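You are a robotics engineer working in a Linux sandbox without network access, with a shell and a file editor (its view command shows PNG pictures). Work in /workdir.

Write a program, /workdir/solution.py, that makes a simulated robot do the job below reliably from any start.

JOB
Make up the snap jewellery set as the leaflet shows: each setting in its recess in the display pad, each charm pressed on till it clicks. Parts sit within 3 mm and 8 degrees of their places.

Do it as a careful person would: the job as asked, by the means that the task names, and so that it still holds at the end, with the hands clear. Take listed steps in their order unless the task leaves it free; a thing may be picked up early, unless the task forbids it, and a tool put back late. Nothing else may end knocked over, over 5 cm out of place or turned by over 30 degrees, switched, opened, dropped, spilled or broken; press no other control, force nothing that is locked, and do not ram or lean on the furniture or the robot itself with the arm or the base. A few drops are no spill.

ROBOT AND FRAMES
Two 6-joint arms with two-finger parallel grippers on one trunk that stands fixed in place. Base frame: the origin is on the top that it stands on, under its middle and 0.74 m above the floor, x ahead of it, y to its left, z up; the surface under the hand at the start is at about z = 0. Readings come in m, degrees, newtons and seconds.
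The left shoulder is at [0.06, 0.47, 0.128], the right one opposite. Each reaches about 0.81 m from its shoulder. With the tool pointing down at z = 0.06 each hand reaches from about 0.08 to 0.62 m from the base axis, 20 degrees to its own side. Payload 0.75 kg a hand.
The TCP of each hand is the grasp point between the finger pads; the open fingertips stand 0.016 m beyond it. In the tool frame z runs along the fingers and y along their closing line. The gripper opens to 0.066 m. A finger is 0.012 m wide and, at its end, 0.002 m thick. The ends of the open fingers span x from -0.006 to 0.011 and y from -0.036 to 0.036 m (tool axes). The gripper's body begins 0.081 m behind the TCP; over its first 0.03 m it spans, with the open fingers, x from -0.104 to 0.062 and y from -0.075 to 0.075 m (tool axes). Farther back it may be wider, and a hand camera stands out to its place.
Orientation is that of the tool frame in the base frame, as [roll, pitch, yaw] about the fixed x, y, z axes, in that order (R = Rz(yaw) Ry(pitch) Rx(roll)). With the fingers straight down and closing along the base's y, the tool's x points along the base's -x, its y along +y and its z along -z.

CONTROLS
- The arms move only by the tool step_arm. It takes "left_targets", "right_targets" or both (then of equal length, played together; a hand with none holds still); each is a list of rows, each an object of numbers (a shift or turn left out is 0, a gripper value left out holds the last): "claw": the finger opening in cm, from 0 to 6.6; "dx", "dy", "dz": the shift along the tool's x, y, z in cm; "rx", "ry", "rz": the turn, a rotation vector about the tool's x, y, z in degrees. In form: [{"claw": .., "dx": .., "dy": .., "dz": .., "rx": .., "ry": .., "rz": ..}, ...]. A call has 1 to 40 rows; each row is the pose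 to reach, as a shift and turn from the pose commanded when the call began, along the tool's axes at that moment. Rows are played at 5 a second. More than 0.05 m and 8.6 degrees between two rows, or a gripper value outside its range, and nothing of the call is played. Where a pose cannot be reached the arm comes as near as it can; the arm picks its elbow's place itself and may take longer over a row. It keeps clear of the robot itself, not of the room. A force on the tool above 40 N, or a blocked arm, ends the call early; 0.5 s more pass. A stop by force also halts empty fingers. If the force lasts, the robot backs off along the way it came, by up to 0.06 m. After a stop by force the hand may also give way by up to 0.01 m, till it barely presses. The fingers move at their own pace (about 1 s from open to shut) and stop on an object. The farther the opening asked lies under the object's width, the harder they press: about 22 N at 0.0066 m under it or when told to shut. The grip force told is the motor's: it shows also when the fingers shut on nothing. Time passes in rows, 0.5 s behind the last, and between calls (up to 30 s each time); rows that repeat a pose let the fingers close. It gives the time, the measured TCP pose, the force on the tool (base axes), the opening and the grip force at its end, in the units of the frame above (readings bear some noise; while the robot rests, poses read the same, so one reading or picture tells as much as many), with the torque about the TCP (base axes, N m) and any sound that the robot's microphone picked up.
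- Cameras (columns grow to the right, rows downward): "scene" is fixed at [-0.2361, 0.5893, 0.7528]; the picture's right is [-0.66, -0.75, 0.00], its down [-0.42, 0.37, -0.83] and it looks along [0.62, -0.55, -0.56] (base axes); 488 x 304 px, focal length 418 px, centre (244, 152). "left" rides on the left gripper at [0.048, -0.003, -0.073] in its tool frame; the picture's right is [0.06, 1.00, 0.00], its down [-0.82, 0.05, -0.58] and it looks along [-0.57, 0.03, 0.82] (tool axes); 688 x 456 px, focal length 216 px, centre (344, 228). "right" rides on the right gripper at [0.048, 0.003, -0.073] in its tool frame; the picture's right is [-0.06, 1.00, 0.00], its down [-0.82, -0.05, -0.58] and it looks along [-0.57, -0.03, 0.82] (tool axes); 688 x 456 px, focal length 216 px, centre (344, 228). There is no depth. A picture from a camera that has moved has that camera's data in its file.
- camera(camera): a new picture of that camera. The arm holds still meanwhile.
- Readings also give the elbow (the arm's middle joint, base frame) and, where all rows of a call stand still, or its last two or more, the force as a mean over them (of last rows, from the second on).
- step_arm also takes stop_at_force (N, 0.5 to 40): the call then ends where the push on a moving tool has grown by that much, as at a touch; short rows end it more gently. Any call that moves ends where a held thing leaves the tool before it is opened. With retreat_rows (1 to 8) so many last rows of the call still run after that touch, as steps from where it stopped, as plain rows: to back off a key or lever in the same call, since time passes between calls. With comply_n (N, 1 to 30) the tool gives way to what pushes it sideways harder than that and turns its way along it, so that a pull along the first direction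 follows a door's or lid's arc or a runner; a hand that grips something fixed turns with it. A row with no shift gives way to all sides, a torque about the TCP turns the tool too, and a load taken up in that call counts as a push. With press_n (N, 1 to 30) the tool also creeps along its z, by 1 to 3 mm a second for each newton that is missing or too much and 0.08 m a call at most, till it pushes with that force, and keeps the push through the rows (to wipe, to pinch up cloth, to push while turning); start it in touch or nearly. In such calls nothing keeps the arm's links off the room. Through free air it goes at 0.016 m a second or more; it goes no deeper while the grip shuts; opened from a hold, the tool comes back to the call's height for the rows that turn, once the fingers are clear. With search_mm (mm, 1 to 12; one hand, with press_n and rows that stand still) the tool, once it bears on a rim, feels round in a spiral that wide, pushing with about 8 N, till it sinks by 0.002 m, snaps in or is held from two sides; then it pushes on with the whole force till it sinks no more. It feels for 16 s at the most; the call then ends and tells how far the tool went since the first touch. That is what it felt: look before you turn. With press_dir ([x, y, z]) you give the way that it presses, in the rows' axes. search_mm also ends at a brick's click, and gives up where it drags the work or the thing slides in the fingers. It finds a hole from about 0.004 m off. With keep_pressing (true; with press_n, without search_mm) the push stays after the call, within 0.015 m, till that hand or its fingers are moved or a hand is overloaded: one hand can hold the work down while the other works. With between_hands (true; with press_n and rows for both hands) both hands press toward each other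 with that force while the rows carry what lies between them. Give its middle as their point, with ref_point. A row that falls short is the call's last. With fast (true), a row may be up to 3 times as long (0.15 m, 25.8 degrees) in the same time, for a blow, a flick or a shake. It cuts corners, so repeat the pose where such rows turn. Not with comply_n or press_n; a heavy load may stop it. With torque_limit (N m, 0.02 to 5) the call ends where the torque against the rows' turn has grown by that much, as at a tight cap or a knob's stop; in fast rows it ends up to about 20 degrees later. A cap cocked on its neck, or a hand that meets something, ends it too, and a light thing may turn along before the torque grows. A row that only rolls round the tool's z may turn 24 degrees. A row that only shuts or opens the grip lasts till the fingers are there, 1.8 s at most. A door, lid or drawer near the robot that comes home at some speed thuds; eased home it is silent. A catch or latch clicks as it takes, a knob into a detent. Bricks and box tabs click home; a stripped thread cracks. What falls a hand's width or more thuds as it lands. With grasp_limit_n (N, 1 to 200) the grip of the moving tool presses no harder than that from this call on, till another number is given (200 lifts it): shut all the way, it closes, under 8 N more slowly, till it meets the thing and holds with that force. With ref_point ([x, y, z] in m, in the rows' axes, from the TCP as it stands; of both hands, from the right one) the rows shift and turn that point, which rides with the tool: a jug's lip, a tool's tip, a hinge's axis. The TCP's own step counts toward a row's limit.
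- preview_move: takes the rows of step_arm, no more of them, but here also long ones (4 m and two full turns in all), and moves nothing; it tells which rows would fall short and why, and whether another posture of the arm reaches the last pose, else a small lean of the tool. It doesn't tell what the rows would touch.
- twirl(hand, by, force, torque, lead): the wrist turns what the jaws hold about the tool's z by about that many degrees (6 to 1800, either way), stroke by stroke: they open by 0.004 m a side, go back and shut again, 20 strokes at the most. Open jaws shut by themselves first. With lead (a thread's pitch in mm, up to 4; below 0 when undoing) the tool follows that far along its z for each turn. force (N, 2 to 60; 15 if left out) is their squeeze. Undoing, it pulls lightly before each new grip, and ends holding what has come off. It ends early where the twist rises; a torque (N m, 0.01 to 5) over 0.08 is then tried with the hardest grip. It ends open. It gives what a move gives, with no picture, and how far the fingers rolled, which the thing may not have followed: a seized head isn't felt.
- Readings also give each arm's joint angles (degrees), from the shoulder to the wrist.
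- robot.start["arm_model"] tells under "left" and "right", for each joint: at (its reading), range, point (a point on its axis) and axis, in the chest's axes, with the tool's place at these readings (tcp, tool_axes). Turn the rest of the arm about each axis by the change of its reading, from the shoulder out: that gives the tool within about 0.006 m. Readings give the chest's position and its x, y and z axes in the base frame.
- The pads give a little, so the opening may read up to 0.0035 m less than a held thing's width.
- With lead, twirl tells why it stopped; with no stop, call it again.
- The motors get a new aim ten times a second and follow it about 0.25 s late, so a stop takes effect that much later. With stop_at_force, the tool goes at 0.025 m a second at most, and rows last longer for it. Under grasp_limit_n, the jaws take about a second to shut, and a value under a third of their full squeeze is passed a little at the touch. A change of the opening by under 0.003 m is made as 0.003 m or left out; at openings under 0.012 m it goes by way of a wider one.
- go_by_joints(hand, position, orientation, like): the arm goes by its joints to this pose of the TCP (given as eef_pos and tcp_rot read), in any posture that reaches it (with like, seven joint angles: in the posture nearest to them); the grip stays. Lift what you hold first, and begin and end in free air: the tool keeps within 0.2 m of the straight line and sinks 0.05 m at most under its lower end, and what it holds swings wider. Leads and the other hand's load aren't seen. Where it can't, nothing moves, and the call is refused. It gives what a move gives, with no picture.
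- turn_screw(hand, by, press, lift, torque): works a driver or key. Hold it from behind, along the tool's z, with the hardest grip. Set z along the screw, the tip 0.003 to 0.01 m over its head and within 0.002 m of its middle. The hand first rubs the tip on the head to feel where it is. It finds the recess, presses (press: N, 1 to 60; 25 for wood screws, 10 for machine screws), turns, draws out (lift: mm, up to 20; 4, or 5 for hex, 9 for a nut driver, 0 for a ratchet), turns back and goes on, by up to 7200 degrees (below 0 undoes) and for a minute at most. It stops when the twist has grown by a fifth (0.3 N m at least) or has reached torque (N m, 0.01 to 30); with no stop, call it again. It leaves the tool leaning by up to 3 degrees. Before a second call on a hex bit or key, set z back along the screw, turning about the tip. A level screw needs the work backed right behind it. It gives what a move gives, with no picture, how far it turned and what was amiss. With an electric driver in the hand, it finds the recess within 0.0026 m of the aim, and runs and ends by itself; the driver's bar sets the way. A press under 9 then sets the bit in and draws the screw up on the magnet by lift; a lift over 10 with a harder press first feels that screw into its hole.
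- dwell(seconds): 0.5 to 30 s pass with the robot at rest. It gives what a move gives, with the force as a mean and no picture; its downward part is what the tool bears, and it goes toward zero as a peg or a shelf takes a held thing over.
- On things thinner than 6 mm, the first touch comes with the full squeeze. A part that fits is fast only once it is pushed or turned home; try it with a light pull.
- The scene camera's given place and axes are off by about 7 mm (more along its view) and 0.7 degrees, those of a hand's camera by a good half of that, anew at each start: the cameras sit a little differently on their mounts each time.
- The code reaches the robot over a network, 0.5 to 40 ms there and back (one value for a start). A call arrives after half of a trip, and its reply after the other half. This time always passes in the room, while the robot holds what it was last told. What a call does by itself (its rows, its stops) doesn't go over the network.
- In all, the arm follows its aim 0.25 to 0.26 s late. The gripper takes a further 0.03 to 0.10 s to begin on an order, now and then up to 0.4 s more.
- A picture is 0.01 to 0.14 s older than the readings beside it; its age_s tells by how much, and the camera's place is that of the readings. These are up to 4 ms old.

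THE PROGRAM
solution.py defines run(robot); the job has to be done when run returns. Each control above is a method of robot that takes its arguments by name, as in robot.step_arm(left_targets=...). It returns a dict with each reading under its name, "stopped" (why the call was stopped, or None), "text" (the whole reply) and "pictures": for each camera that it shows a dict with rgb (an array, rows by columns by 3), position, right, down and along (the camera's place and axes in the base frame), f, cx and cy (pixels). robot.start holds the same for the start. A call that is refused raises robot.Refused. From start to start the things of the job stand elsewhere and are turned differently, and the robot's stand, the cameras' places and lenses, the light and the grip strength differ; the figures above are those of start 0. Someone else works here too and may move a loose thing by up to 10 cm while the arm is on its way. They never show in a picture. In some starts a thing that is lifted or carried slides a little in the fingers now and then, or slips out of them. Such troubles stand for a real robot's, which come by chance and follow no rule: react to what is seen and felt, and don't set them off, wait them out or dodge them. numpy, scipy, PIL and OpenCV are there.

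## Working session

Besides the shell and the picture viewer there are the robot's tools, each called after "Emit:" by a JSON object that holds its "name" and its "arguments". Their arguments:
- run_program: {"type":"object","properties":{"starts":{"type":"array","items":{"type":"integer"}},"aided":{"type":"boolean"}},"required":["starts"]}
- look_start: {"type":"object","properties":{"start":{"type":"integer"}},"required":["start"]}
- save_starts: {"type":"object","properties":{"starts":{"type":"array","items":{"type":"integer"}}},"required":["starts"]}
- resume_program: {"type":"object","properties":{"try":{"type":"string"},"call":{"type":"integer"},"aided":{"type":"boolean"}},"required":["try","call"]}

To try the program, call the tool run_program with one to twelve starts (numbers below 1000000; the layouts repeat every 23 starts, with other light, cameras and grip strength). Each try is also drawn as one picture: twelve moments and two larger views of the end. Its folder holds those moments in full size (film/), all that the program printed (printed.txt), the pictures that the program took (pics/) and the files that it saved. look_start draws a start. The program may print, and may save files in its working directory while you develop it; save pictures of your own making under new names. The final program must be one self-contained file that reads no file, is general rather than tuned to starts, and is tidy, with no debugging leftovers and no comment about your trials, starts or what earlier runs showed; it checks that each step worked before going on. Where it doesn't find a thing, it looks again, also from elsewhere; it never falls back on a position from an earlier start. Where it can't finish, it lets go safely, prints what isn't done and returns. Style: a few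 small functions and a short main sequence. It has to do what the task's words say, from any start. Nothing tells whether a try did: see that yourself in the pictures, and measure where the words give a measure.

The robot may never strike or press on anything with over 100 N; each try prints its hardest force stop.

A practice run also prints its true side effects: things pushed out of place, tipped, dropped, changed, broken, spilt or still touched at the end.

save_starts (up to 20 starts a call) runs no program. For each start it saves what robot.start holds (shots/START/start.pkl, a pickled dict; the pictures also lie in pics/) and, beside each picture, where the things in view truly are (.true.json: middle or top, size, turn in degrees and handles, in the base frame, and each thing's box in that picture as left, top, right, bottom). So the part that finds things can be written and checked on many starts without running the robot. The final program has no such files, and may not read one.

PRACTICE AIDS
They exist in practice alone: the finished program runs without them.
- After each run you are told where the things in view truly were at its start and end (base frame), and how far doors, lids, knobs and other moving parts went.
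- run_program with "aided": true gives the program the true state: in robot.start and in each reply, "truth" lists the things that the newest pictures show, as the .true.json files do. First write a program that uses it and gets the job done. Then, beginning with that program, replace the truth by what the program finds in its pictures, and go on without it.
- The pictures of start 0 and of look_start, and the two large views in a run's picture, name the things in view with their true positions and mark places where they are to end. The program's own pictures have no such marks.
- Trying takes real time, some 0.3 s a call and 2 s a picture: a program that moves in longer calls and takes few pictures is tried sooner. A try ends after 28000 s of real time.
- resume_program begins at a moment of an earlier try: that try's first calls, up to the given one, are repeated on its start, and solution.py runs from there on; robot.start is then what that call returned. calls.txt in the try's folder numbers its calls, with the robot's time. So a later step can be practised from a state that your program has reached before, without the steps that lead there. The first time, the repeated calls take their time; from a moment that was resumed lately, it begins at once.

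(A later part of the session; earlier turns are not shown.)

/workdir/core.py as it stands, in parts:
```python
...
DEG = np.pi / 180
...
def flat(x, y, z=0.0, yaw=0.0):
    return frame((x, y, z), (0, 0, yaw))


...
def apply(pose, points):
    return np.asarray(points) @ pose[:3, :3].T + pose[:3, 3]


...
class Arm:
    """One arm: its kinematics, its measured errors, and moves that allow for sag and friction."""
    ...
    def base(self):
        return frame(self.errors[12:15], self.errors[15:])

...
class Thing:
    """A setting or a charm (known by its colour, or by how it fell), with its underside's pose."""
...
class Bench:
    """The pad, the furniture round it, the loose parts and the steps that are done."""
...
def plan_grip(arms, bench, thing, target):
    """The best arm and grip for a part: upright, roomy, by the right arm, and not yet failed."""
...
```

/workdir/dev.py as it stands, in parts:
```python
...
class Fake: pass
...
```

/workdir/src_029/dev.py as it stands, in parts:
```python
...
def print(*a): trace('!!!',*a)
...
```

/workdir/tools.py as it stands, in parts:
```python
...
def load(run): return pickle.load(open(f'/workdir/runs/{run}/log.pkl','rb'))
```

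```bash
cd /workdir && cat src/e_room.py src/g_bench.py src/h_move.py
```

```text
# ---------------------------------------------------------------- room to move

SLOPE = frame(turn=(0, 36 * DEG, 0))  # of a leaflet's face
BOARD = SLOPE @ frame((0.15, 0, 0.165)), (0.15, 0.215, 0.165)  # a leaflet and what is behind it
# Where the hand must not go, as boxes (pose, half sizes) measured from the pad: the strip in
# which the leaflet may stand, the walls, the bench's near edge, and the next workplace's things.
FURNITURE = [
    (flat(0.12, 0) @ BOARD[0], (0.15, 0.35, 0.165)),
    (flat(0.87, 0), (0.5, 2, 2)),
    (flat(0, -0.957), (2, 0.5, 2)),
    (flat(-0.87, 0), (0.5, 2, 0.005)),
    (flat(-0.04, 0.347), (0.056, 0.058, 0.045)),
    (flat(0.063, 0.372), (0.012, 0.067, 0.045)),
    (flat(0.118, 0.43), (0.012, 0.042, 0.045)),
    (flat(0, 0.62), (0.17, 0.18, 0.07)),
    (flat(0.17, 0.562) @ BOARD[0], BOARD[1]),
]


def hand_points(width):
    """Points on the outside of the fingers, the gripper's body and the camera (tool frame)."""
    sections = ((3, 16.9, -3, 9), (5.5, 8, -6, 11), (8.5, 0, -8, 12), (15, -14, -14, 15),
                (23, -30, -21, 20), (27, -50, -27, 29))
    finger = [(x, width / 2 / MM + y, z) for thickness, z, back, front in sections
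              for x in (back, (back + front) / 2, front) for y in (0, thickness)]
    body = [(-104, 35, -83), (-104, 35, -128), (-22, 75, -70), (22, 75, -70), (-30, 75, -105),
            (30, 75, -105), (62, 12, -75), (48, 12, -66), (45, 45, -200), (-45, 45, -200)]
    points = np.array(finger + body) * MM
    return np.vstack([points, points * (1, -1, 1)])


def octagon(centre, apothem, height):
    return [(flat(centre[0], centre[1], 0, k * np.pi / 4), (apothem, 0.414 * apothem, height))
            for k in range(4)]


def robot_boxes(arms):
    """The robot's own stand and the feet of its arms, with the room that it keeps round them."""
    base = arms[0].base()
    boxes = octagon(base[:, 3], 0.053, 0.04)
    boxes += [(base, (0.04, 0.04, 0.1)), (base @ flat(-0.04, 0), (0.065, 0.025, 1))]
    for arm in arms:
        centre = apply(base, arm.pivots[1])
        boxes += octagon(centre, 0.104, 0.07) + octagon(centre, 0.055, 0.17)
    return boxes


def distances(points, boxes):
    """How far each point is from the nearest of the boxes; negative inside one."""
    least = np.ones(np.shape(points)[:-1])
    for pose, half in boxes:
        beyond = np.abs((points - pose[:3, 3]) @ pose[:3, :3]) - half
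        least = np.minimum(least, norm(np.maximum(beyond, 0)) + np.minimum(beyond.max(-1), 0))
    return least


def clearance(poses, points, boxes):
    """How near the tool's points come to the boxes over several poses."""
    return distances(np.vstack([apply(pose, points) for pose in poses]), boxes).min()


# ---------------------------------------------------------------- what lies where

# How far to search for a setting: along x, y and the line of sight, and about x, y and z.
LYING = (8 * MM, 8 * MM, 0, 0, 0, 6 * DEG)
ON_RECESS = (6 * MM, 6 * MM, 2 * MM, 6 * DEG, 6 * DEG, 6 * DEG)
IN_RECESS = (2 * MM, 2 * MM, 0, 0, 0, 2 * DEG)
IN_HAND = (10 * MM, 0, 4 * MM, 0, 12 * DEG, 0)
SCAN_STEP = 1.4 * MM


class Thing:
    """A setting or a charm (known by its colour, or by how it fell), with its underside's pose."""

    def __init__(self, kind, pose):
        self.kind, self.pose = kind, pose
        self.shape = {**SETTINGS, **UPTURNED, **FALLEN}.get(kind, CHARM)
        self.spare = (24 if kind in UPTURNED else 12) * MM  # how much wider the fingers open for it
        self.held, self.width = None, None  # its pose in the tool frame and its width there

    def rim(self):
        return apply(self.pose, self.shape.points)

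    def middle(self):
        return self.rim().mean(0)

    def on_bench(self):
        return self.pose[2, 3] < FELT / 2

    def box(self):
        height = PLATE + STUD / 4 if self.kind in SETTINGS else CHARM_TOP
        low, high = self.shape.points.min(0), self.shape.points.max(0) + (0, 0, height)
        return self.pose @ frame((low + high) / 2), (high - low) / 2

    def covers(self, grid, margin):
        """Which cells of a scan's grid lie under it, or within `margin` cells of it."""
        cells = np.round((self.rim() - grid[0, 0])[:, 1::-1] / SCAN_STEP).astype(np.int32)
        inside = cv2.fillConvexPoly(np.zeros(grid.shape[:2], np.uint8), cv2.convexHull(cells), 1)
        return cv2.dilate(inside, np.ones((2 * margin + 1,) * 2)) > 0

    def fit(self, view, reaches=LYING, pivot=None):
        if pivot is None:
            pivot = self.pose @ frame(self.shape.points.mean(0) + (0, 0, PLATE))
        return locate_setting(view, self.shape, self.pose, pivot, reaches)

    def sight(self, view, reaches=LYING, pivot=None):
        """Correct its pose from a picture; False if it does not show near there."""
        if self.kind in FALLEN:
            return locate_fallen([view], self.pose[:3, 3]) is not None
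        if self.kind in UPTURNED:  # it may lie at a slant, which one picture would take for a shift
            return True
        if self.kind in DYES:
            pose = locate_charm(view, self.kind, self.pose, np.mean(reaches[:2]))
        else:
            pose, outline, studs = self.fit(view, reaches, pivot)
            pose = None if outline < 0.7 or studs < 0.45 else pose
        self.pose = self.pose if pose is None else pose
        return pose is not None


class Bench:
    """The pad, the furniture round it, the loose parts and the steps that are done."""

    def __init__(self, pad, arms):
        self.pad, self.floor = pad, raised(pad, -FELT)
        self.furniture = [(self.floor @ pose, half) for pose, half in FURNITURE] + robot_boxes(arms)
        self.loose, self.done, self.failed_grips = [], {}, []
        self.trouble_spot, self.odd_spots, self.examined = pad[:3, 3], [], []

    def to_do(self):
        return [step for step in STEPS if step not in self.done]

    def mounted(self, charms_only=False):
        return [thing for step, thing in self.done.items() if step.stud or not charms_only]

    def seat(self, recess):
        """The pose of a setting that lies in this recess."""
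        return self.pad @ raised(recess.place, -RECESS_DEPTH)

    def pad_edges(self):
        return pad_model([LEAFLET[step.recess] for step in self.to_do() if not step.stud])

    def parts(self, kind):
        """The loose parts of this kind, whichever way up."""
        return [thing for thing in self.loose if thing.kind in (kind, "upturned " + kind)]

    def missing(self, kind):
        """How many parts of this kind have yet to be found."""
        return sum(step.kind == kind for step in self.to_do()) - len(self.parts(kind))

    def boxes(self, but=None):
        """What the hand must not touch, the bench top aside, and one part and what it lies on."""
        things = [thing.box() for thing in self.loose + self.mounted() if thing is not but]
        if but is None or but.on_bench():
            things.append((self.pad @ frame((0, 0, -FELT / 2)), (0.0865, 0.1165, FELT / 2)))
        return self.furniture + things

    def move_pad(self, pose):
        for thing in self.mounted():
            thing.pose = pose @ inverse(self.pad) @ thing.pose
        self.pad = pose

    def sight_leaflet(self, view):
        foot = locate_leaflet(view, self.floor @ flat(0.16, 0))
        if foot is not None:
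            self.furniture[0] = foot @ BOARD[0], BOARD[1]

    def surface(self, points):
        """The points moved up or down onto the bench top, the pad's felt or a seated setting."""
        on_pad = (np.abs(apply(inverse(self.pad), points)[..., :2]) < (0.086, 0.116)).all(-1)
        points = np.concatenate([points[..., :2], FELT * on_pad[..., None]], -1)
        on_setting = distances(points, [thing.box() for thing in self.mounted()]) < 0
        points[on_setting, 2] += PLATE - RECESS_DEPTH
        return points

    def confirm(self, guess, views, may_be_upturned):
        """The part as it shows in the nearest views that nothing blocks, or None."""
        top = guess.middle() + (0, 0, CHARM_TOP)
        clear = [view for view in views if view.sees(top[None])[0]
                 and distances(np.linspace(top, view.pose[:3, 3], 30), self.furniture).min() > 0]
        clear = sorted(clear, key=lambda view: norm(view.pose[:3, 3] - top))[:3]
        if guess.kind in DYES:
            return guess if any(map(guess.sight, clear)) else None
        fits = [fit for fit in map(guess.fit, clear) if not np.isnan(fit[2])]
        if fits:
            outline, studs = np.mean([fit[1:] for fit in fits], 0)
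            pose = max(fits, key=lambda fit: fit[1])[0]
            trace("      confirm", guess.kind, round(outline, 2), round(studs, 2))
            upright = studs > 0.45 + 0.06 * len(guess.shape.studs)
            if outline > 0.95 and (upright or may_be_upturned):
                return Thing(guess.kind if upright else "upturned " + guess.kind, pose)
        return None

    def guesses(self, grid, free, directions, dye):
        """Where missing parts seem to lie: score, kind, cell and yaw."""
        bare = free & (grid[..., 2] <= FELT)
        for kind in filter(self.missing, SETTINGS):
            score, yaw = match_outline(directions * bare[..., None], SETTINGS[kind], SCAN_STEP)
            for cell in peaks(score * bare, 0.62, 30):
                yield score[cell], kind, cell, yaw[cell]
        # Against the felt a setting's tip can pass for a flower, so there it must be round too.
        roundness = cv2.dilate(match_outline(directions, CHARM, SCAN_STEP)[0], np.ones((3, 3)))
        plausible = free & ((roundness > 0.6) | (grid[..., 2] == 0))
        contrast = flower_contrast(dye, SCAN_STEP)
        for kind in filter(self.missing, DYES):
            score = flower_score(contrast, kind) * plausible
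            for cell in peaks(score, 0.12, 20):
                yield score[cell], kind, cell, 0

    def scan(self, views, low, high):
        """Find anew the loose parts between two corners, and spots that may be missing charms."""
        grid = self.surface(table_grid(low - 0.05, high + 0.05, SCAN_STEP, 0))
        self.loose = [thing for thing in self.loose if (thing.middle()[:2] < low).any()
                      or (thing.middle()[:2] > high).any()]
        known = self.furniture + [thing.box() for thing in self.loose + self.mounted()]
        free = distances(grid + (0, 0, 5 * MM), known) > 2 * MM
        directions = fuse(views, grid + (0, 0, PLATE), edge_directions)
        dye = fuse(views, grid + (0, 0, CHARM_TOP), lambda tone: tone @ TO_DYE)
        guesses = sorted(self.guesses(grid, free, directions, dye), reverse=True)
        for score, kind, cell, yaw in guesses:
            thing = Thing(kind, flat(*grid[cell], yaw))
            if self.missing(kind) and free[cell] and free[thing.covers(grid, 0)].mean() > 0.6:
                # An outline without studs that lies square on the pad is that of an empty recess.
                recess = grid[cell][2] > 0 and abs(np.sin(2 * (yaw - yaw_of(self.pad)))) < 0.35
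                thing = self.confirm(thing, views, score > 0.72 and not recess)
                if thing:
                    self.loose.append(thing)
                    free &= ~thing.covers(grid, 2)
                    trace("   found", thing.kind, thing.pose[:3, 3].round(3), round(float(score), 2))
        self.odd_spots = []
        if any(map(self.missing, DYES)):
            self.note_odd_spots(grid, directions * free[..., None], free)

    def note_odd_spots(self, grid, directions, free):
        """Note where a fallen charm may lie; less so on the pad and where it was sought before."""
        score = np.max([match_small(directions, shape, SCAN_STEP)[0]
                        for shape in (CHARM, FALLEN["on edge"])], 0) - 0.18 * (grid[..., 2] > 0)
        for spot in self.examined:
            score -= 0.06 * (norm(grid - spot) < 0.02)
        self.odd_spots = [grid[index] for index in peaks(score * free, 0.5, 4)]
        trace("   odd", [(grid[i][:2].round(3).tolist(), round(float(score[i]), 2)) for i in peaks(score * free, 0.5, 4)])


# ---------------------------------------------------------------- moving about

TUCKED = np.array([0, -5, 100, 0, 85, 0]) * DEG
HOVER = 0.06
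STRETCH = 0.58  # plans keep the wrist this near the shoulder, to leave room for corrections
BENCH_TOP = (frame((0, 0, -1)), (2, 2, 1))
# Where to look for the parts, measured from the pad, and then from the arm's own foot.
SURVEY = [(-0.13, -0.27), (0.03, -0.27), (0.17, -0.27), (0.12, -0.04), (0.17, 0.22), (0.03, 0.26),
          (-0.02, 0.14), (-0.18, 0.22), (-0.27, 0.1), (-0.13, -0.03), (-0.28, -0.1)]
BY_THE_FOOT = [(0, 0.11), (0.085, 0.07), (0.105, -0.04)]
# Looks at the pad that bring out an arm's errors: distance, roll, sideways lean, forward lean.
CALIBRATION = [(0.16, 35, 0, 0), (0.12, 95, 0, 0), (0.12, 0, 0, 22), (0.12, 0, 22, 0),
               (0.1, 0, 0, -13), (0.12, 0, -22, 0), (0.12, -85, 0, 0), (0.07, -25, 0, 0)]


def routes(start, goal):
    """Ways between two postures: straight, then ever more drawn in, then by way of TUCKED."""
    t = np.linspace(0, 1, 21)[1:, None]
    line = start + (3 * t ** 2 - 2 * t ** 3) * (goal - start)
    bow = np.sqrt(4 * t * (1 - t)) * (TUCKED - line) * (0, 1, 1, 1, 1, 0)
    for share in (0, 0.1, 0.2, 0.35, 0.5, 0.75, 1):
        yield line + share * bow
    stops = [start, np.r_[TUCKED[:5], start[5]], np.r_[TUCKED[:5], goal[5]], goal]
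    yield np.vstack([a + t * (b - a) for a, b in zip(stops, stops[1:])])


def travel(arm, bench, goal, claw=None):
    """Go to a posture by the most direct route that stays clear."""
    if goal is None:
        raise Mishap("the place is out of reach")
    if not arm.anchored:
        arm.anchor()
    points, boxes = hand_points(max(arm.width, claw or 0)), bench.boxes() + [BENCH_TOP]
    if arm.load:
        points = np.vstack([points, apply(arm.load.held, arm.load.shape.points[::4])])
    ends, tried = clearance([arm.tcp(), arm.tcp(goal)], points, boxes), []
    for path in routes(arm.q, goal):
        tried.append((clearance([arm.tcp(q) for q in path], points, boxes), path))
        if tried[-1][0] > min(0.025, ends - 3 * MM):
            break
    room, path = max(tried, key=lambda route: route[0])
    trace_route(len(tried), len(path), room, ends)
    if room < min(0, ends) - 8 * MM:
        raise Mishap("there is no clear way to go")
    arm.move(*path, claw=claw, pace=0.025 if arm.load else 0.04)
    if np.abs(arm.q - goal).max() > 3 * DEG:
        arm.lose_aim("the arm fell short")


def back_off(arm, distance=HOVER):
    """Draw the hand back along its fingers, as far as the arm can."""
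    for share in (1, 0.6, 0.3):
        goal = arm.solve(arm.tcp() @ frame((0, 0, -distance * share)))
        if goal is not None:
            return arm.move(goal, pace=0.015)


def park(arm, bench):
    """Draw the arm back to its own side, if it is not there."""
    if abs(arm.q[0]) > 15 * DEG or arm.tcp()[2, 3] < 0.12:
        travel(arm, bench, TUCKED, claw=OPEN)


def viewpoint(arm, bench, point, distance, roll=0, side=0, lean=0):
    """A posture that shows `point` ahead of the fingers, leant as little as will do; or None."""
    x, y, _ = point - apply(arm.base(), arm.pivots[1])
    for extra in (0, 8, -8, 16, -16, 24, -24, 32, 40, 48):
        pose = (tool_pose(point, np.arctan2(y, x), (lean + extra) * DEG, side * DEG)
                @ flat(0, 0, 0, roll * DEG) @ frame((-0.03, 0, -distance)))
        if clearance([pose], hand_points(OPEN), bench.boxes() + [BENCH_TOP]) > 0.03:
            q = arm.solve(pose, STRETCH + 0.01)
            if q is not None:
                return q
    return None


def look_from(arm, bench, postures):
    """Pictures from those of the postures that the arm can take."""
    views = []
    for q in postures:
        if q is not None:
            try:
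                travel(arm, bench, q, claw=OPEN)
                views.append(arm.look())
            except Mishap:
                continue
    return views


def sight_pad(view, bench):
    """The pad's pose in this picture, tracked from where it was or searched for; or None."""
    model = bench.pad_edges()
    pose, count, share = refine([view], model, bench.pad, [0.03] * 3 + [0.1] * 3, (14, 9, 6, 4, 2))
    if share < 0.6:
        pose, count, share = find_pad(view, model, bench.pad)
    return pose if share > 0.6 and count > 120 else None


def calibrate(arm, bench, distance_added=0.0):
    """Measure the arm's errors from looks at the pad."""
    sightings = []
    for distance, roll, side, lean in [(0.24, 0, 0, 0)] + CALIBRATION:
        q = viewpoint(arm, bench, bench.pad[:3, 3], distance + distance_added, roll, side, lean)
        for view in look_from(arm, bench, [q]):
            pose = sight_pad(view, bench)
            if pose is not None:
                sightings.append((view, view.edges(bench.pad_edges(), pose, 2), bench.pad))
                fit_errors(arm, sightings)
    if len(sightings) >= 4:
        fingers = sight_fingers([view for view, _, _ in sightings])
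        miss = fit_errors(arm, sightings + [fingers])
        arm.calibrated = miss < 0.6
        trace("calib", arm.side, len(sightings), round(miss, 2))
    return arm.calibrated


def survey(arm, bench, roll=0):
    """Look over the whole bench for the loose parts; again, turned, if some do not show."""
    foot, views = flat(*apply(arm.base(), arm.pivots[1])[:2]), []
    points = [apply(bench.floor, (x, y, 0)) for x, y in SURVEY]
    points += [apply(foot, (x, y, 0)) for x, y in BY_THE_FOOT]
    for turn in (roll, roll + 50):
        postures = [viewpoint(arm, bench, point, 0.22, turn, lean=-8) for point in points]
        views += look_from(arm, bench, postures)
        if views:
            bench.scan(views, bench.floor[:2, 3] - (0.4, 0.45), bench.floor[:2, 3] + (0.3, 0.4))
        if not any(map(bench.missing, [*SETTINGS, *DYES])):
            return


def look_round(arm, bench, point):
    """Look for the loose parts near one point, from several sides."""
    views, points = [], point + np.array([(-0.05, 0, 0), (0.03, 0.05, 0), (0.03, -0.05, 0)])
    for share in (0, 0.25, 0.5):  # where the arm has no room, it looks from nearer the pad
        if len(views) < 2:
            nearer = bench.surface(points + share * (bench.pad[:3, 3] - point))
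            views += look_from(arm, bench, [viewpoint(arm, bench, p, 0.17, roll)
                                            for p, roll in zip(nearer, (0, 40, -40))])
    if views:
        bench.scan(views, point[:2] - 0.13, point[:2] + 0.13)
```

```bash
cd /workdir && cat d.sh; grep -n "no way\|found green\|^green\|green " runs/032_start73/printed.txt | head -40; cat t51.py; cat src/dev.py
```

```text
#!/bin/bash
# d.sh RUN START FROM TO [grep -v pattern]
awk -v a=$3 -v b=$4 '{n=substr($1,2)+0} n>=a&&n<=b' runs/$1_start$2/detail.txt | grep -v "${5:-zzz}" | sed 's/  */ /g;s/\[ /[/g' | awk '{if($1==p){$1="";printf ";%s",$0}else{p=$1;printf " %s",$0}}'; echo; echo
2:393 green charm on the heart: there is no way to grip it
3:401 green charm on the heart: there is no way to grip it
4:409 green charm on the heart: there is no way to grip it
from dev import *
import json,glob,sys
PAD={4:(0.275,-0.188),8:(0.275,-0.238),11:(0.325,-0.238)}
LEAF={3:(0.493,-0.083,3.4),14:(0.565,-0.252,0.7),12:(0.543,-0.206,3.4)}
def setup(s):
    r=Fake(); r.start=pickle.load(open(f'shots/{s}/start.pkl','rb')); arms=Arm(r,'right'),Arm(r,'left')
    T={}
    for f in glob.glob(f'shots/{s}/pics/*.true.json'):
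        for t in json.load(open(f))['things']: T[(t['name'],tuple(t['centre']))]=t
    b=Bench(flat(*PAD.get(s,(0.375,-0.188)),FELT),arms)
    l=LEAF.get(s); b.furniture[0]=((flat(l[0],l[1],0,l[2]*DEG) if l else b.floor@flat(0.16,0))@BOARD[0],BOARD[1])
    for t in T.values():
        k=KIND.get(t['name']) or ('snap charm' in t['name'] and t['name'].split()[0])
        if k: b.loose.append(Thing(k,level(part_pose(t,np.eye(4)),0)))
    return arms,b
if __name__=='__main__':
  for s in map(int,sys.argv[1:]):
    arms,b=setup(s); out=[]; t0=time.time()
    for step in STEPS:
        rec=LEAFLET[step.recess]; target=None if step.stud else b.pad@rec.place
        things=[t for t in b.loose if t.kind==step.kind]
        if not things: continue
        th=min(things,key=lambda t:norm((t.pose-b.pad)[:2,3])); o=''
        try:
            for i in range(4):
                p=plan_grip(arms,b,th,target); room=room_at(p.arm,th.pose@p.hold,p.width+th.spare,b.boxes(but=th))
                if not p.direct or room<0.005: o+=f"{p.arm.side[0]}{round(np.arccos(-p.hold[2,2])/DEG)}{'S' if p.width<0.01 else ''}{'D' if p.direct else ''}/{room/MM:.0f} "
                if p.direct: break
                b.loose.remove(th); th.held,th.width=inverse(p.hold),p.width; p.arm.load=th; th.pose=staging_place(p.arm,arms[0],b); p.arm.load=None; b.loose.append(th)
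        except Mishap as e: o+='!!!'+str(e)
        if o: out.append(f'{step.kind}:{o}')
        if th in b.loose: b.loose.remove(th)
        th.pose=b.pad@raised(rec.place,-RECESS_DEPTH)@(flat(step.stud[0]*MM,step.stud[1]*MM,PLATE) if step.stud else np.eye(4)); b.done[step]=th
    print(s,round(time.time()-t0),' '.join(out),flush=True)


# ---- dev wrapper
import pickle, traceback, time
class Logged:
    def __init__(s, robot):
        s.r=robot; s.start=robot.start; s.Refused=robot.Refused; s.log=[('start',None,robot.start)]
    def __getattr__(s,name):
        f=getattr(s.r,name)
        def g(**k):
            r=f(**k); s.log.append((name,k,r)); return r
        return g
    def note(s,tag,data): s.log.append(('note',tag,data))
_look=Arm.look
def _logged_look(self):
    import sys
    v=_look(self); f=sys._getframe(1); tag=f.f_code.co_name
    if tag=='look_from': tag=f.f_back.f_code.co_name
    self.robot.note(tag,(v.q,v.width,self.errors.copy())); return v
Arm.look=_logged_look
_run=run
_print=print; printed=[]; CUR=[]
def trace(*a):
    l=' '.join(map(str,a)); printed.append((sum(x[0]!="note" for x in CUR[0].log)-1 if CUR else 0,l))
    if not CUR: _print(l)
def print(*a): trace('!!!',*a)
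def trace_route(n,m,room,ends):
    if n==8: trace('   route',m,round(room/MM),round(ends/MM))
def trace_calibration(arm,pad): arm.robot.note('calib',(arm.errors,pad))
def run(robot):
    R=Logged(robot); t=time.time(); CUR.append(R)
    try: _run(R)
    except Exception: print(traceback.format_exc()[-600:])
    open('detail.txt','w').write(''.join(f'[{n}] {l}\n' for n,l in printed))
    for n,l in printed:
        if l.startswith('!!!'): _print(n,l[4:].replace('the move was stopped: stopped in ','').replace('; the commanded pose is now the measured one',''))
    _print('real',round(time.time()-t),'cpu',round(time.process_time()),'calls',len(R.log))
    pickle.dump(R.log,open('log.pkl','wb'))
Arm.landing_miss=lambda s,p:(s.tcp(s.landing(p[:3,3])*(0,1,0,0,0,0)+s.q*(1,0,1,1,1,1))-p)[:3,3]
```

```bash
cd /workdir && grep -n "found green" runs/032_start73/detail.txt; ./d.sh 032 73 385 470 "land\|pad " | cut -c1-3000; ls runs/032_start73 | head
```

```text
31:[49]    found green [ 0.163 -0.426  0.   ] 0.32
37:[49]    found green [ 0.348 -0.368  0.   ] 0.21
244:[445]    found green [ 0.163 -0.426  0.   ] 0.32
 [385] above [0.4 -0. 0. ] roll -5 [386] down [0.5 -0.6 1.3] 4.8 [387] = 43.4 6.9 False [388] = 43.2 11.1 False [389] = 43.0 15.9 False [390] = 41.9 18.2 True; end [0.5 -0. -0.4] 18.2 True [393] !!! green charm on the heart: there is no way to grip it [395] leaflet 0.57 [0.432 -0.16 ] 0.0 [401] found yellow [0.382 -0.127 0. ] 0.38; !!! green charm on the heart: there is no way to grip it [403] leaflet 0.58 [0.432 -0.16 ] 0.0 [409] found yellow [0.382 -0.127 0. ] 0.4; !!! green charm on the heart: there is no way to grip it [411] leaflet 0.58 [0.432 -0.16 ] 0.0 [417] found yellow [0.382 -0.127 0. ] 0.41 [431] route 60 47 56 [445] found green [0.163 -0.426 0. ] 0.32; found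 white [0.094 -0.284 0. ] 0.27; found yellow [0.361 -0.328 0. ] 0.24; found yellow [0.382 -0.127 0. ] 0.24; green right False 38 18 [0.163 -0.426 0. ] [452] grip -1.4 [2.1 0.1 0.6] [455] held [0.3 -0. 0.2] [-0. 0. -0.] [460] green right True 0 18 [0.304 -0.403 0. ] [467] grip -0.8 [-1.8 0. -0.1] [470] held [0.5 0.2 0. ] [0. -0. -0.]; fit 1.19 1.24 0.77

calls.txt
detail.txt
film
film.png
log.pkl
pics
printed.txt
solution.py
```

```bash
cd /workdir && cat dev.py | head -40; cat > t93.py <<'EOF'
from t51 import *
log=pickle.load(open('runs/032_start73/log.pkl','rb'))
cal=[x for x in log if x[0]=='note' and x[1]=='calib'][0][2]
start=log[0][2]; del log
r=Fake(); r.start=start; arms=Arm(r,'right'),Arm(r,'left'); arms[0].errors=cal[0]
b=Bench(cal[1],arms); print(cal[1][:3,3], apply(arms[0].base(),arms[0].pivots[1]), np.degrees(cal[0][:6]).round(1))
pickle.dump((start,cal),open('s73.pkl','wb'))
for x in np.arange(0.19,0.14,-0.006):
    o=''
    for y in np.arange(-0.39,-0.48,-0.009):
        th=Thing('green',flat(x,y,0))
        try:
            p=plan_grip(arms,b,th,None); o+=f"{round(np.arccos(-p.hold[2,2])/DEG):4d}"
        except Mishap: o+='   -'
    print(round(x,3),o,flush=True)
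EOF
timeout 500 python t93.py
```

```text
from tools import *
from core import *
import core,time
class Fake: pass
_vi=View.__init__
def _vi2(s,arm,p): s.rgb=np.float32(p['rgb']); _vi(s,arm,p)
View.__init__=_vi2
def replay(run,side='right'):
    """calibrated views of a logged survey run"""
    L=load(run); r=Fake(); r.start=L[0][2]; A=Arm(r,side)
    A.errors,pad=[l[2] for l in L if l[1]=='calib'][0]
    V=[];truth={}
    for i,(n,k,x) in enumerate(L):
        if n!='note':
            for t in x.get('truth',[]): truth[(t['name'],tuple(t['centre']))]=t
        if n=='camera':
            A.q,A.width=L[i+1][2]; v=View(A,x['pictures'][side]); v.tag=L[i+1][1]; V.append(v)
    W=pad@inverse(flat(*true_pad(truth.values(),pad),FELT,0))
    return A,pad,V,list(truth.values()),W
def mosaic(V,grid):
    s=0;ws=1e-9
    for v in V:
        d=grid-v.pose[:3,3]; w=v.sees(grid)*(-d[...,2]/norm(d))**6/norm(d)**2
        s=s+w[...,None]*sample(v.rgb,v.project(grid)); ws=ws+w
    return (s/ws[...,None]).astype(np.uint8)

def true_pad(T,pad):
    off={'display pad':(0,0),'moulding base plate':(0,.562),'mould box leaflet':(.264,.562),'jewellery leaflet':(.264,0)}
    for k,o in off.items():
        for t in T:
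            if t['name']==k:
                if abs(t['yaw']+90)>0.5: print('YAW',t)
                return np.array(t['centre'][:2])-o
    g=np.round((pad[:2,3]-(.375,-.188))/.05)*.05+(.375,-.188); print('guessed pad',g); return g
def part_pose(t,W):
    off,back={'hair':(0,45),'long':(90,30),'heart':(-90,13.5),'drop':(90,6.5)}.get(t['name'].split()[0],(0,0))
    return W@flat(*t['centre'][:2],t['centre'][2]-0.006 if t['centre'][2]>0.0065 else 0,(t['yaw']+off)*DEG)@flat(-back*MM,0)
KIND={'hair slide':'slide','long pendant':'pendant','heart brooch':'heart','drop earring':'earring'}
def patch(v,P,lo,hi,step,z,im=None):
    return sample(v.rgb if im is None else im,v.project(apply(P,table_grid(lo,hi,step,z))))
[ 0.2614 -0.1644  0.018 ] [ 0.0546 -0.4448  0.1285] [ 1.7 -0.4  0.2 -4.2  1.4 -0.3]
0.19   14  14  14  14  14  14  14  14  14  14
0.184   14  14  14  14  14  14  14  14  14  14
0.178   14  14  14  14  22  22  22  22  22  14
0.172   14  14  22  22  22  22  22  22  22  22
0.166   22  22  22  22  22  22  22  22  22  22
0.16   22  22   -   -   -   -   -   -   -   -
0.154    -   -   -   -   -   -   -   -   -   -
0.148    -   -   -   -   -   -   -   -   -   -
0.142    -   -   -   -   -   -   -   -   -   -
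```

```bash
cd /workdir && cat src/d_pad.py src/f_find.py
```

```text
# ---------------------------------------------------------------- shapes

def hull(*circles):
    """Points and outward normals round the hull of circles (x, y, radius in mm, anticlockwise)."""
    circles = np.array(circles, float)
    ahead = np.roll(circles, -1, 0)
    gaps = ahead - circles
    sides = np.arctan2(gaps[:, 1], gaps[:, 0]) - np.arccos(-gaps[:, 2] / norm(gaps[:, :2]))
    rim = []
    for circle, following, begin, end in zip(circles, ahead, np.roll(sides, 1), sides):
        sweep = (end - begin) % (2 * np.pi)
        rim += [(*circle, begin + t * sweep) for t in spaced(sweep * circle[2])]
        rim += [(*(circle + t * (following - circle)), end)
                for t in spaced(norm(following[:2] - circle[:2]))]
    x, y, radius, angle = np.transpose(rim)
    normals = np.c_[np.cos(angle), np.sin(angle), 0 * x]
    return (np.c_[x, y, 0 * x] + radius[:, None] * normals) * MM, normals


def spaced(length):
    count = int(round(length / 2.5))
    return (np.arange(count) + 0.5) / max(count, 1)


def mirrored(*circles):
    """A symmetric outline, from circles whose hull gives its half with positive y."""
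    points, normals = hull(*circles)
    keep = (points[:, 1] > 0) & (normals[:, 1] > -0.6)
    return tuple(np.vstack([half[keep], half[keep] * (1, -1, 1)]) for half in (points, normals))


Shape = namedtuple("Shape", "points normals studs grips")
# In mm; a setting's x runs from its round end toward its point. `studs` are in the leaflet's
# order. `grips` (x, y, turn, width) are where the fingers may take the part, the best first.
SETTINGS = {
    "slide": Shape(*mirrored((0, 0, 14), (101, 0, 3), (78, 0, 13)),
                   [(0, 0), (26, 0), (52, 0), (78, 0)],
                   [(x, 0, 0, 28 - x / 39) for x in (41, 26, 56, 12, 70, 2)]),
    "pendant": Shape(*mirrored((0, 0, 14.5), (69.7, 0, 5.1), (52, 0, 12.5)),
                     [(52, 0), (26, 0), (0, 0)], [(x, 0, 0, 29 - x / 13) for x in (27, 14, 42, 2)]),
    "heart": Shape(*mirrored((0, 14.5, 14.4), (39, 0, 3), (25, 0, 13)),
                   [(0, -14.5), (0, 14.5), (25, 0)],
                   [(6.9, -3.9, -33, 53.3), (6.9, 3.9, 33, 53.3), (0, 0, 0, 57.8)]),
    "earring": Shape(*mirrored((0, 0, 13), (20.9, 0, 5)), [(0, 0)],
                     [(0, 0, turn, 26) for turn in (0, 20, -20)]),
}
UPTURNED = {"upturned " + kind: shape._replace(studs=[]) for kind, shape in SETTINGS.items()}
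CHARM = Shape(*hull((0.01, 0, 9), (0, 0, 9)), [], [(0, 0, turn, 18) for turn in range(0, 180, 15)])
SOCKET = hull((0.01, 0, 3.4), (0, 0, 3.4))
FALLEN = {  # a charm that has been dropped, as seen from above
    "upturned": Shape(*map(np.vstack, zip(CHARM[:2], SOCKET)), [], CHARM.grips),
    "on edge": Shape(*hull((3, 6.5, 2.5), (-3, 6.5, 2.5), (-3, -6.5, 2.5), (3, -6.5, 2.5)),
                     [], [(0, 0, 0, 18)]),
}
PLATE, STUD, STUD_WIDTH, CHARM_TOP = 8 * MM, 4 * MM, 5.3 * MM, 11.7 * MM
FELT, RECESS_DEPTH, RECESS_PLAY = 18 * MM, 3 * MM, 0.8 * MM
FELT_EDGE = hull((79.9, 109.9, 0), (-79.9, 109.9, 0), (-79.9, -109.9, 0), (79.9, -109.9, 0))

# The leaflet, in its order: each setting, its recess on the pad, and the colours of its charms.
Recess = namedtuple("Recess", "kind place colours")
LEAFLET = [
    Recess("slide", flat(52.2 * MM, 6.85 * MM, 0, -np.pi / 2), ("pink", "white", "blue", "pink")),
    Recess("pendant", flat(-52.85 * MM, -2.15 * MM), ("pink", "white", "green")),
    Recess("heart", flat(50.2 * MM, 70 * MM, 0, np.pi), ("blue", "green", "white")),
    Recess("earring", flat(-45.85 * MM, 60 * MM), ("yellow",)),
    Recess("earring", flat(-45.8 * MM, -64.3 * MM), ("yellow",)),
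]
# First every setting goes into its recess, then every charm onto its stud.
Step = namedtuple("Step", "kind recess stud")
STEPS = [Step(recess.kind, number, None) for number, recess in enumerate(LEAFLET)] + [
    Step(colour, number, stud) for number, recess in enumerate(LEAFLET)
    for colour, stud in zip(recess.colours, SETTINGS[recess.kind].studs)]


def contours(shape):
    """Points and tangents of the lines that show on a setting: round its top and its studs."""
    lines = [(shape.points + shape.normals * out * MM + (0, 0, z * MM), shape.normals)
             for out, z in ((-1, 9.2), (0, 8.2))]
    ring = np.array([(np.cos(a), np.sin(a), 0) for a in np.arange(12) * np.pi / 6])
    lines += [((ring * radius + (x, y, z)) * MM, ring)
              for x, y in shape.studs for radius, z in ((1.65, 13.2), (2.65, 11.5))]
    points, normals = (np.vstack(column) for column in zip(*lines))
    return points, np.cross((0, 0, 1), normals)


def pad_model(recesses):
    """The pad's edges as seen from an eye: points, tangents and the colour change across them."""
    bands = [(*FELT_EDGE, 0.43 * MM, -0.2 * MM, (0.7, 0, -0.7))]
    for kind, place, _ in recesses:
        points, normals = SETTINGS[kind][:2]
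        bands.append((apply(place, points + RECESS_PLAY * normals), normals @ place[:3, :3].T,
                      -2.2 * MM, -0.37 * MM, (-0.6, -0.6, -0.6)))

    def model(eye):
        parts = []
        for points, normals, far_height, near_height, colour in bands:
            far = ((eye - points) * normals).sum(1) < 0
            lift = np.where(far, far_height, near_height)[:, None] * np.array([0, 0, 1])
            parts.append((points + lift, np.cross((0, 0, 1), normals),
                          np.tile(colour, (len(points), 1))))
        return tuple(np.vstack(column) for column in zip(*parts))
    return model


def fingers_model(_eye):
    """The edges of the open fingers' ends, which show dark against whatever is behind them."""
    points, tangents = [], []
    for side in (-1, 1):
        corners = (FINGER[1:5] + (0, OPEN / 2, 0)) * (1, side, 1)
        for begin, end in zip(corners, corners[1:]):
            points += [begin + t * (end - begin) for t in np.linspace(0.15, 0.85, 60)]
            tangents += [(begin - end) * side / norm(end - begin)] * 60
    return np.array(points), np.array(tangents), np.full((len(points), 3), 0.6)


# ---------------------------------------------------------------- calibration

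def table_grid(low, high, step, height):
    x, y = np.meshgrid(np.arange(low[0], high[0], step), np.arange(low[1], high[1], step),
                       indexing="ij")
    return np.stack([x, y, np.full_like(x, height)], -1)


def find_pad(view, model, near):
    """Search the picture round `near` for the dark blue felt; returns its pose and the fit."""
    step = 3 * MM
    grid = table_grid(near[:2, 3] - 0.3, near[:2, 3] + 0.3, step, FELT)
    tone = sample(view.tone, view.project(grid))
    blue = np.clip((tone[..., 2] - tone[..., 0]) * 8, -1, 1) * view.sees(grid)
    patch = table_grid((-0.165, -0.165), (0.166, 0.166), step, 0)
    guesses = []
    for yaw in yaw_of(near) + np.arange(-30, 31, 5) * DEG:
        beyond = (np.abs(apply(flat(0, 0, 0, -yaw), patch))[..., :2] - (0.08, 0.11)).max(-1)
        kernel = np.where(beyond < 0, 1, np.where(beyond < 0.025, -1, 0)).astype(np.float32)
        score = cv2.filter2D(blue, -1, kernel, borderType=cv2.BORDER_CONSTANT)
        guesses.append((score.max(), flat(*grid.reshape(-1, 3)[score.argmax()], yaw)))
    guesses.sort(key=lambda guess: -guess[0])
    fits = [refine([view], model, guess, [0.03] * 3 + [0.1] * 3, (14, 9, 6, 4, 2))
            for _, guess in guesses[:3]]
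    return max(fits, key=lambda fit: fit[1])


def sight_fingers(views):
    """The fingers' edges, from the mean of several pictures, in which nothing else stays put."""
    view = copy.copy(views[0])
    view.tone, view.free = np.mean([v.tone for v in views], 0), np.ones_like(view.free)
    return view, view.edges(fingers_model, view.tcp, 8), None


def fit_errors(arm, sightings):
    """Find the arm's errors from views, each with the edges found of the pad or the fingers."""
    def misses(errors):
        arm.errors = errors
        tools = [arm.tcp(view.q) for view, _, _ in sightings]
        return np.concatenate([view.misses(edges, tool if pad is None else pad, tool @ arm.eye())
                               for (view, edges, pad), tool in zip(sightings, tools)])
    errors = arm.errors
    for scale in (30, 5, 1):
        errors = robust_fit(misses, errors, ERROR_SPREAD / 4, scale)
    miss = np.median(np.abs(misses(errors)))
    for view, _, _ in sightings:
        view.place()
    return miss


# ---------------------------------------------------------------- finding the parts

# Log colours become (red - green, blue - green, brightness); in these terms, how a charm's
# body differs from the flower printed on it.
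TO_DYE = np.array([(1, 0, 0), (-1, -1, 0.4), (0, 1, 0)], np.float32)
DYES = {colour: np.float32(dye) / norm(np.float32(dye)) for colour, dye in {
    "pink": (0.42, 0.17, -0.21), "white": (-0.27, -0.02, 0.18), "blue": (-0.19, 0.32, -0.22),
    "green": (-0.33, -0.2, -0.13), "yellow": (0.09, -0.5, -0.07)}.items()}
AROUND = np.c_[np.cos(np.arange(8) * np.pi / 4), np.sin(np.arange(8) * np.pi / 4)]
# The panels printed on the leaflet: place across and up its face, half height (mm), darkness.
PANELS = [(-154, 69, 31, 2), (-52, 76, 26, 2), (51, 64, 27, 1), (149, 48, 35, 1),
          (-153, 200, 55, 1), (-49, 198, 27, 1), (55, 197, 26, 1), (158, 197, 26, 2)]
TIP_COST = 0.045 / MM  # one picture tells little of height and tilt, so they need good evidence


def fuse(views, grid, measure):
    """The mean of `measure` over top views on a grid, favouring steep and near cameras."""
    total, weights = 0, 1e-9
    for view in views:
        sight = view.pose[:3, 3] - grid
        weight = (view.sees(grid) * sight[..., 2] ** 6 / norm(sight) ** 8).astype(np.float32)
        total = total + weight[..., None] * measure(sample(view.tone, view.project(grid)))
        weights = weights + weight
    return (total / weights[..., None]).astype(np.float32)


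def edge_directions(top):
    """Per pixel, the doubled angle of the edge there as a vector, of length 1 if it is strong."""
    along_x, along_y = (cv2.Sobel(top, -1, *order, scale=1 / 8) for order in ((0, 1), (1, 0)))
    xx, yy, xy = ((a * b).sum(-1) for a, b in ((along_x,) * 2, (along_y,) * 2, (along_x, along_y)))
    return np.stack([xx - yy, 2 * xy], -1) / (xx + yy + 0.04 ** 2)[..., None]


def match_outline(directions, shape, step):
    """For each pixel, how well the outline fits with its origin there, and at which yaw."""
    margin = int(0.11 / step)
    padded = np.pad(directions, ((margin, margin), (margin, margin), (0, 0)))
    layers = [padded @ np.float32([np.cos(a), np.sin(a)]) for a in np.arange(12) * np.pi / 6]
    rows, columns = directions.shape[:2]
    best, best_yaw = np.zeros((2, rows, columns), np.float32)
    thin = slice(None, None, len(shape.points) // 45 + 1)
    for yaw in np.arange(0, 2 * np.pi, 2.5 * MM / norm(shape.points).max()):
        cells = np.round(apply(flat(0, 0, 0, yaw), shape.points[thin]) / step).astype(int) + margin
        angles = np.arctan2(shape.normals[thin, 1], shape.normals[thin, 0]) + yaw
        score = np.zeros_like(best)
        for (i, j, _), layer in zip(cells, np.round(angles * 12 / np.pi).astype(int) % 12):
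            score += layers[layer][i:i + rows, j:j + columns]
        score /= len(cells)
        best_yaw[score > best] = yaw
        np.maximum(best, score, out=best)
    return best, best_yaw


def match_small(directions, shape, step):
    """Like `match_outline`, but marked down where it fits as well near by, as along mere lines."""
    score, yaw = match_outline(directions, shape, step)
    radius = round(9 * MM / step)
    ring = cv2.circle(np.zeros((2 * radius + 1,) * 2, np.uint8), (radius, radius), radius, 1)
    return score - np.maximum(cv2.dilate(score, ring) + 0.18 - score, 0), yaw


def flower_contrast(dye, step):
    """Per pixel, the dye at eight places round it, where a charm's body would be, less its own."""
    soft = cv2.GaussianBlur(dye, (0, 0), 0.6 * MM / step)
    middle = cv2.GaussianBlur(dye, (0, 0), 1.4 * MM / step)
    return np.stack([cv2.warpAffine(soft, np.c_[np.eye(2), way * 6.2 * MM / step], dye.shape[1::-1],
                                    borderMode=cv2.BORDER_REPLICATE) - middle for way in AROUND])


def flower_score(contrast, colour):
    """High where the contrast is that of this colour all the way round."""
    along, mean = np.sort(contrast @ DYES[colour], 0), contrast.mean(0)
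    return along[:4].mean(0) - norm(mean - along.mean(0)[..., None] * DYES[colour])


def peaks(score, least, count):
    """The indices of the highest local maxima."""
    found = np.argwhere((score >= cv2.dilate(score, np.ones((9, 9)))) & (score > least))
    return sorted(map(tuple, found), key=lambda index: -score[index])[:count]


def locate_charm(view, colour, pose, reach):
    """The pose of a charm within `reach` of `pose` and at its height, from its flower; or None."""
    step, half = 0.4 * MM, np.full(2, reach + 8 * MM)
    local = table_grid(-half, half, step, 0)
    grid = apply(pose, local + (0, 0, CHARM_TOP))
    dye = sample(view.tone, view.project(grid)) @ TO_DYE
    score = flower_score(flower_contrast(dye, step), colour) * view.sees(grid)
    found = [local[index] for index in peaks(score, 0.06, 50) if norm(local[index]) < reach]
    if not found:
        return None
    middle, tint = found[0], dye @ DYES[colour]
    for _ in range(6):
        radius = norm(local - middle)
        petals = np.median(tint[radius < 3.2 * MM])
        body = np.median(tint[(radius > 5 * MM) & (radius < 6.5 * MM)])
        weight = np.clip(2.5 * (body - tint) / max(body - petals, 0.05) - 0.75, 0, 1)
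        weight = np.where(radius < 2 * MM, 1, weight) * np.clip((5.6 * MM - radius) / MM, 0, 1)
        middle = np.average(local.reshape(-1, 3), 0, weight.ravel())
    return pose @ frame(middle)


def locate_fallen(views, point):
    """How a fallen charm near `point` lies, and its pose; or None."""
    step, fits = 0.7 * MM, []
    grid = table_grid(point[:2] - 0.022, point[:2] + 0.022, step, point[2])
    directions = fuse(views, grid + (0, 0, CHARM_TOP), edge_directions)
    for kind, shape in FALLEN.items():
        score, yaw = match_small(directions, shape, step)
        fits += [(score[at], kind, flat(*grid[at], yaw[at])) for at in peaks(score, 0.58, 1)]
        trace("      fallen", kind, score.max().round(2))
    if not fits:
        return None
    _, kind, pose = max(fits, key=lambda fit: fit[0])
    upright = kind == "upturned" and any(locate_charm(view, colour, pose, 4 * MM) is not None
                                         for view in views for colour in DYES)
    return None if upright else (kind, pose)


def locate_setting(view, shape, pose, pivot, reaches):
    """Shift and turn a setting about `pivot` till its lines lie on ridges of contrast.

    `reaches` limit the search along x, y and the line of sight, and about x, y and z.
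    Returns the pose and how clearly the outline and the studs show (NaN if they are hidden).
    """
    points, tangents = contours(shape)
    sight = apply(inverse(pivot), view.pose[:3, 3])
    levers = np.abs(apply(inverse(pivot) @ pose, points)).max(0)
    units = np.diag([1, 1, 1, 2 / levers[1], 2 / levers[0], 1 / levers.max()])
    units[2, :3] = 2 * sight / sight[2]
    change, seen = np.zeros(6), view.sees(apply(pose, points))

    def moved(x):
        return pivot @ frame(x[:3], x[3:]) @ inverse(pivot) @ pose
    if seen.mean() < 0.25:
        return pose, 0, np.nan
    points, tangents = points[seen], tangents[seen]
    wide = np.ceil(np.array(reaches) / np.diag(units) / (0.7 * MM)).astype(int)
    first = wide * (1, 1, 0, 0, 0, 1) if np.prod(2 * wide + 1) > 20000 else wide
    for step, counts in [(0.7 * MM, first)] + [(s * MM, np.minimum(2 * wide, 2))
                                               for s in (0.6, 0.4, 0.25, 0.15)]:
        grid = np.array(list(itertools.product(*[range(-c, c + 1) for c in counts])))
        margin = int(3 * counts.max() * step * view.f / norm(sight)) + 6
        pixels, across, slopes = view.profiles(moved(change), points, tangents,
                                               np.arange(-margin, margin + 0.1, 0.25))
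        ridges = norm(slopes) / (gaussian_filter1d(norm(slopes), 8, axis=1) + 0.03)
        shifts = [((view.project(apply(moved(change + step * unit), points)) - pixels)
                   * across).sum(1) for unit in units]
        cells = np.clip(np.round((grid @ shifts + margin) * 4), 0, 8 * margin).astype(int)
        hits = ridges[np.arange(len(points)), cells]
        tipped = (np.abs(change + step * grid @ units) / np.diag(units))[:, 2:5].sum(1)
        scores = hits.mean(1) - TIP_COST * tipped
        weights = np.exp((scores - scores.max()) / 0.004)
        change += step * (weights @ grid / weights.sum()) @ units
    best, studs = hits[scores.argmax()], points[:, 2] > PLATE + STUD / 2
    trace("      fit", round(best[~studs].mean(), 2), round(best[studs].sum() / max(studs.sum(), 1), 2), round(seen.mean(), 2))
    return moved(change), best[~studs].mean(), best[studs].mean() if studs.sum() >= 12 else np.nan


def locate_leaflet(view, near):
    """The middle of the leaflet's foot, from the pattern of its panels; or None."""
    y, height = (a.ravel() for a in np.meshgrid(np.arange(-204, 205, 12), np.arange(6, 250, 12)))
    face = apply(SLOPE, np.c_[0 * y, y, height] * MM)
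    shade = sum(-dark * (np.abs(y - panel_y) < 42) * (np.abs(height - middle) < half)
                for panel_y, middle, half, dark in PANELS)

    def likeness(points):
        pixels = view.project(points)
        seen = sample(view.free, pixels)
        count = seen.sum(1, keepdims=True) + 1e-6
        a, b = (seen * (v - (seen * v).sum(1, keepdims=True) / count)
                for v in (sample(view.tone, pixels)[..., 1], shade))
        return (a * b).sum(1) / (norm(a) * norm(b) + 1) * np.sqrt(count[:, 0] / len(shade))
    for reach, step in (((0.1, 0.2), 0.012), ((0.012, 0.012), 0.003)):
        spots = table_grid(-np.array(reach), np.add(reach, 1e-6), step, 0).reshape(-1, 1, 3)
        fits = []
        for yaw in np.arange(-5, 6) * step / 0.25:
            scores = likeness(apply(near, spots + apply(flat(0, 0, 0, yaw), face)))
            fits.append((scores.max(), near @ flat(*spots[scores.argmax(), 0], yaw)))
        score, near = max(fits, key=lambda fit: fit[0])
    trace("   leaflet", round(score, 2), near[:2, 3].round(3), round(yaw_of(near) / DEG, 1))
    return near if score > 0.42 else None
```

```bash
cd /workdir && grep -n "" runs/032_start89/printed.txt | head; cat look.py; ./d.sh 032 89 250 300 "land" | cut -c1-2500; sed -n 258,272p runs/032_start89/calls.txt | cut -c1-160
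```

```text
1:270 white charm on the slide: it and its place do not both show
2:541 All done.
3:real 1414 cpu 108 calls 656
# look.py RUN:call,call ... [crop]  -> v/a.png
from dev import *
import sys
ims=[];lab=[]
for a in sys.argv[1:]:
    run,calls=a.split(':'); L=[l for l in load(run) if l[0]!='note']
    for c in calls.split(','):
        i=int(c)
        while L[i][0]!='camera': i-=1
        p=L[i][2]['pictures'][L[i][1]['camera']]['rgb']; ims.append(np.asarray(p)[20:330,164:524]); lab.append(f"{run[9:]}:{i} {L[i][1]['camera']}")
    del L
mont(ims,4,'a',0.9,labels=lab)
 [250] = 44.1 12.0 False [251] = 43.2 13.0 True; end [-0.1 0. 0. ] 13.0 True [254] white right True 0 18 [0.233 -0.229 0. ] [263] grip -1.2 [1.7 -0.1 0.7] [266] held [0. 0. -0.] [-0. 0. -0.] [268] held [-0. -0. -0.] [-0. 0. -0.] [270] held [0. 0. 0.] [-0. 0. -0.]; !!! white charm on the slide: it and its place do not both show [273] held [0.2 0.2 -0. ] [-0. -0. -0.] [280] leaflet 0.51 [0.557 -0.186] 0.7 [286] found white [0.508 -0.207 0. ] 0.51; found blue [0.498 -0.153 0. ] 0.42; white right True 0 18 [0.508 -0.207 0. ] [294] grip -1.2 [0.1 0.1 -0.8] [297] held [0. -0. 0.] [0. 0. 0.] [299] held [-0.5 -1.2 -0. ] [0. 0. 0.]; pad 79 0.85 [-0.2 -0.6]; fit 1.46 1.58 0.56

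258 435.4 s step_arm
259 436.7 s step_arm
260 438.6 s step_arm
261 439.4 s step_arm
262 440.9 s step_arm
263 441.0 s camera
264 442.9 s step_arm
265 446.2 s step_arm
266 446.2 s camera
267 447.7 s step_arm
268 447.7 s camera
269 449.4 s step_arm
270 449.5 s camera
271 451.1 s step_arm
272 453.9 s step_arm
```

```bash
cd /workdir && timeout 200 python look.py 032_start89:263,266,268,270,273,294,297,299
```

```text
(no output)
```

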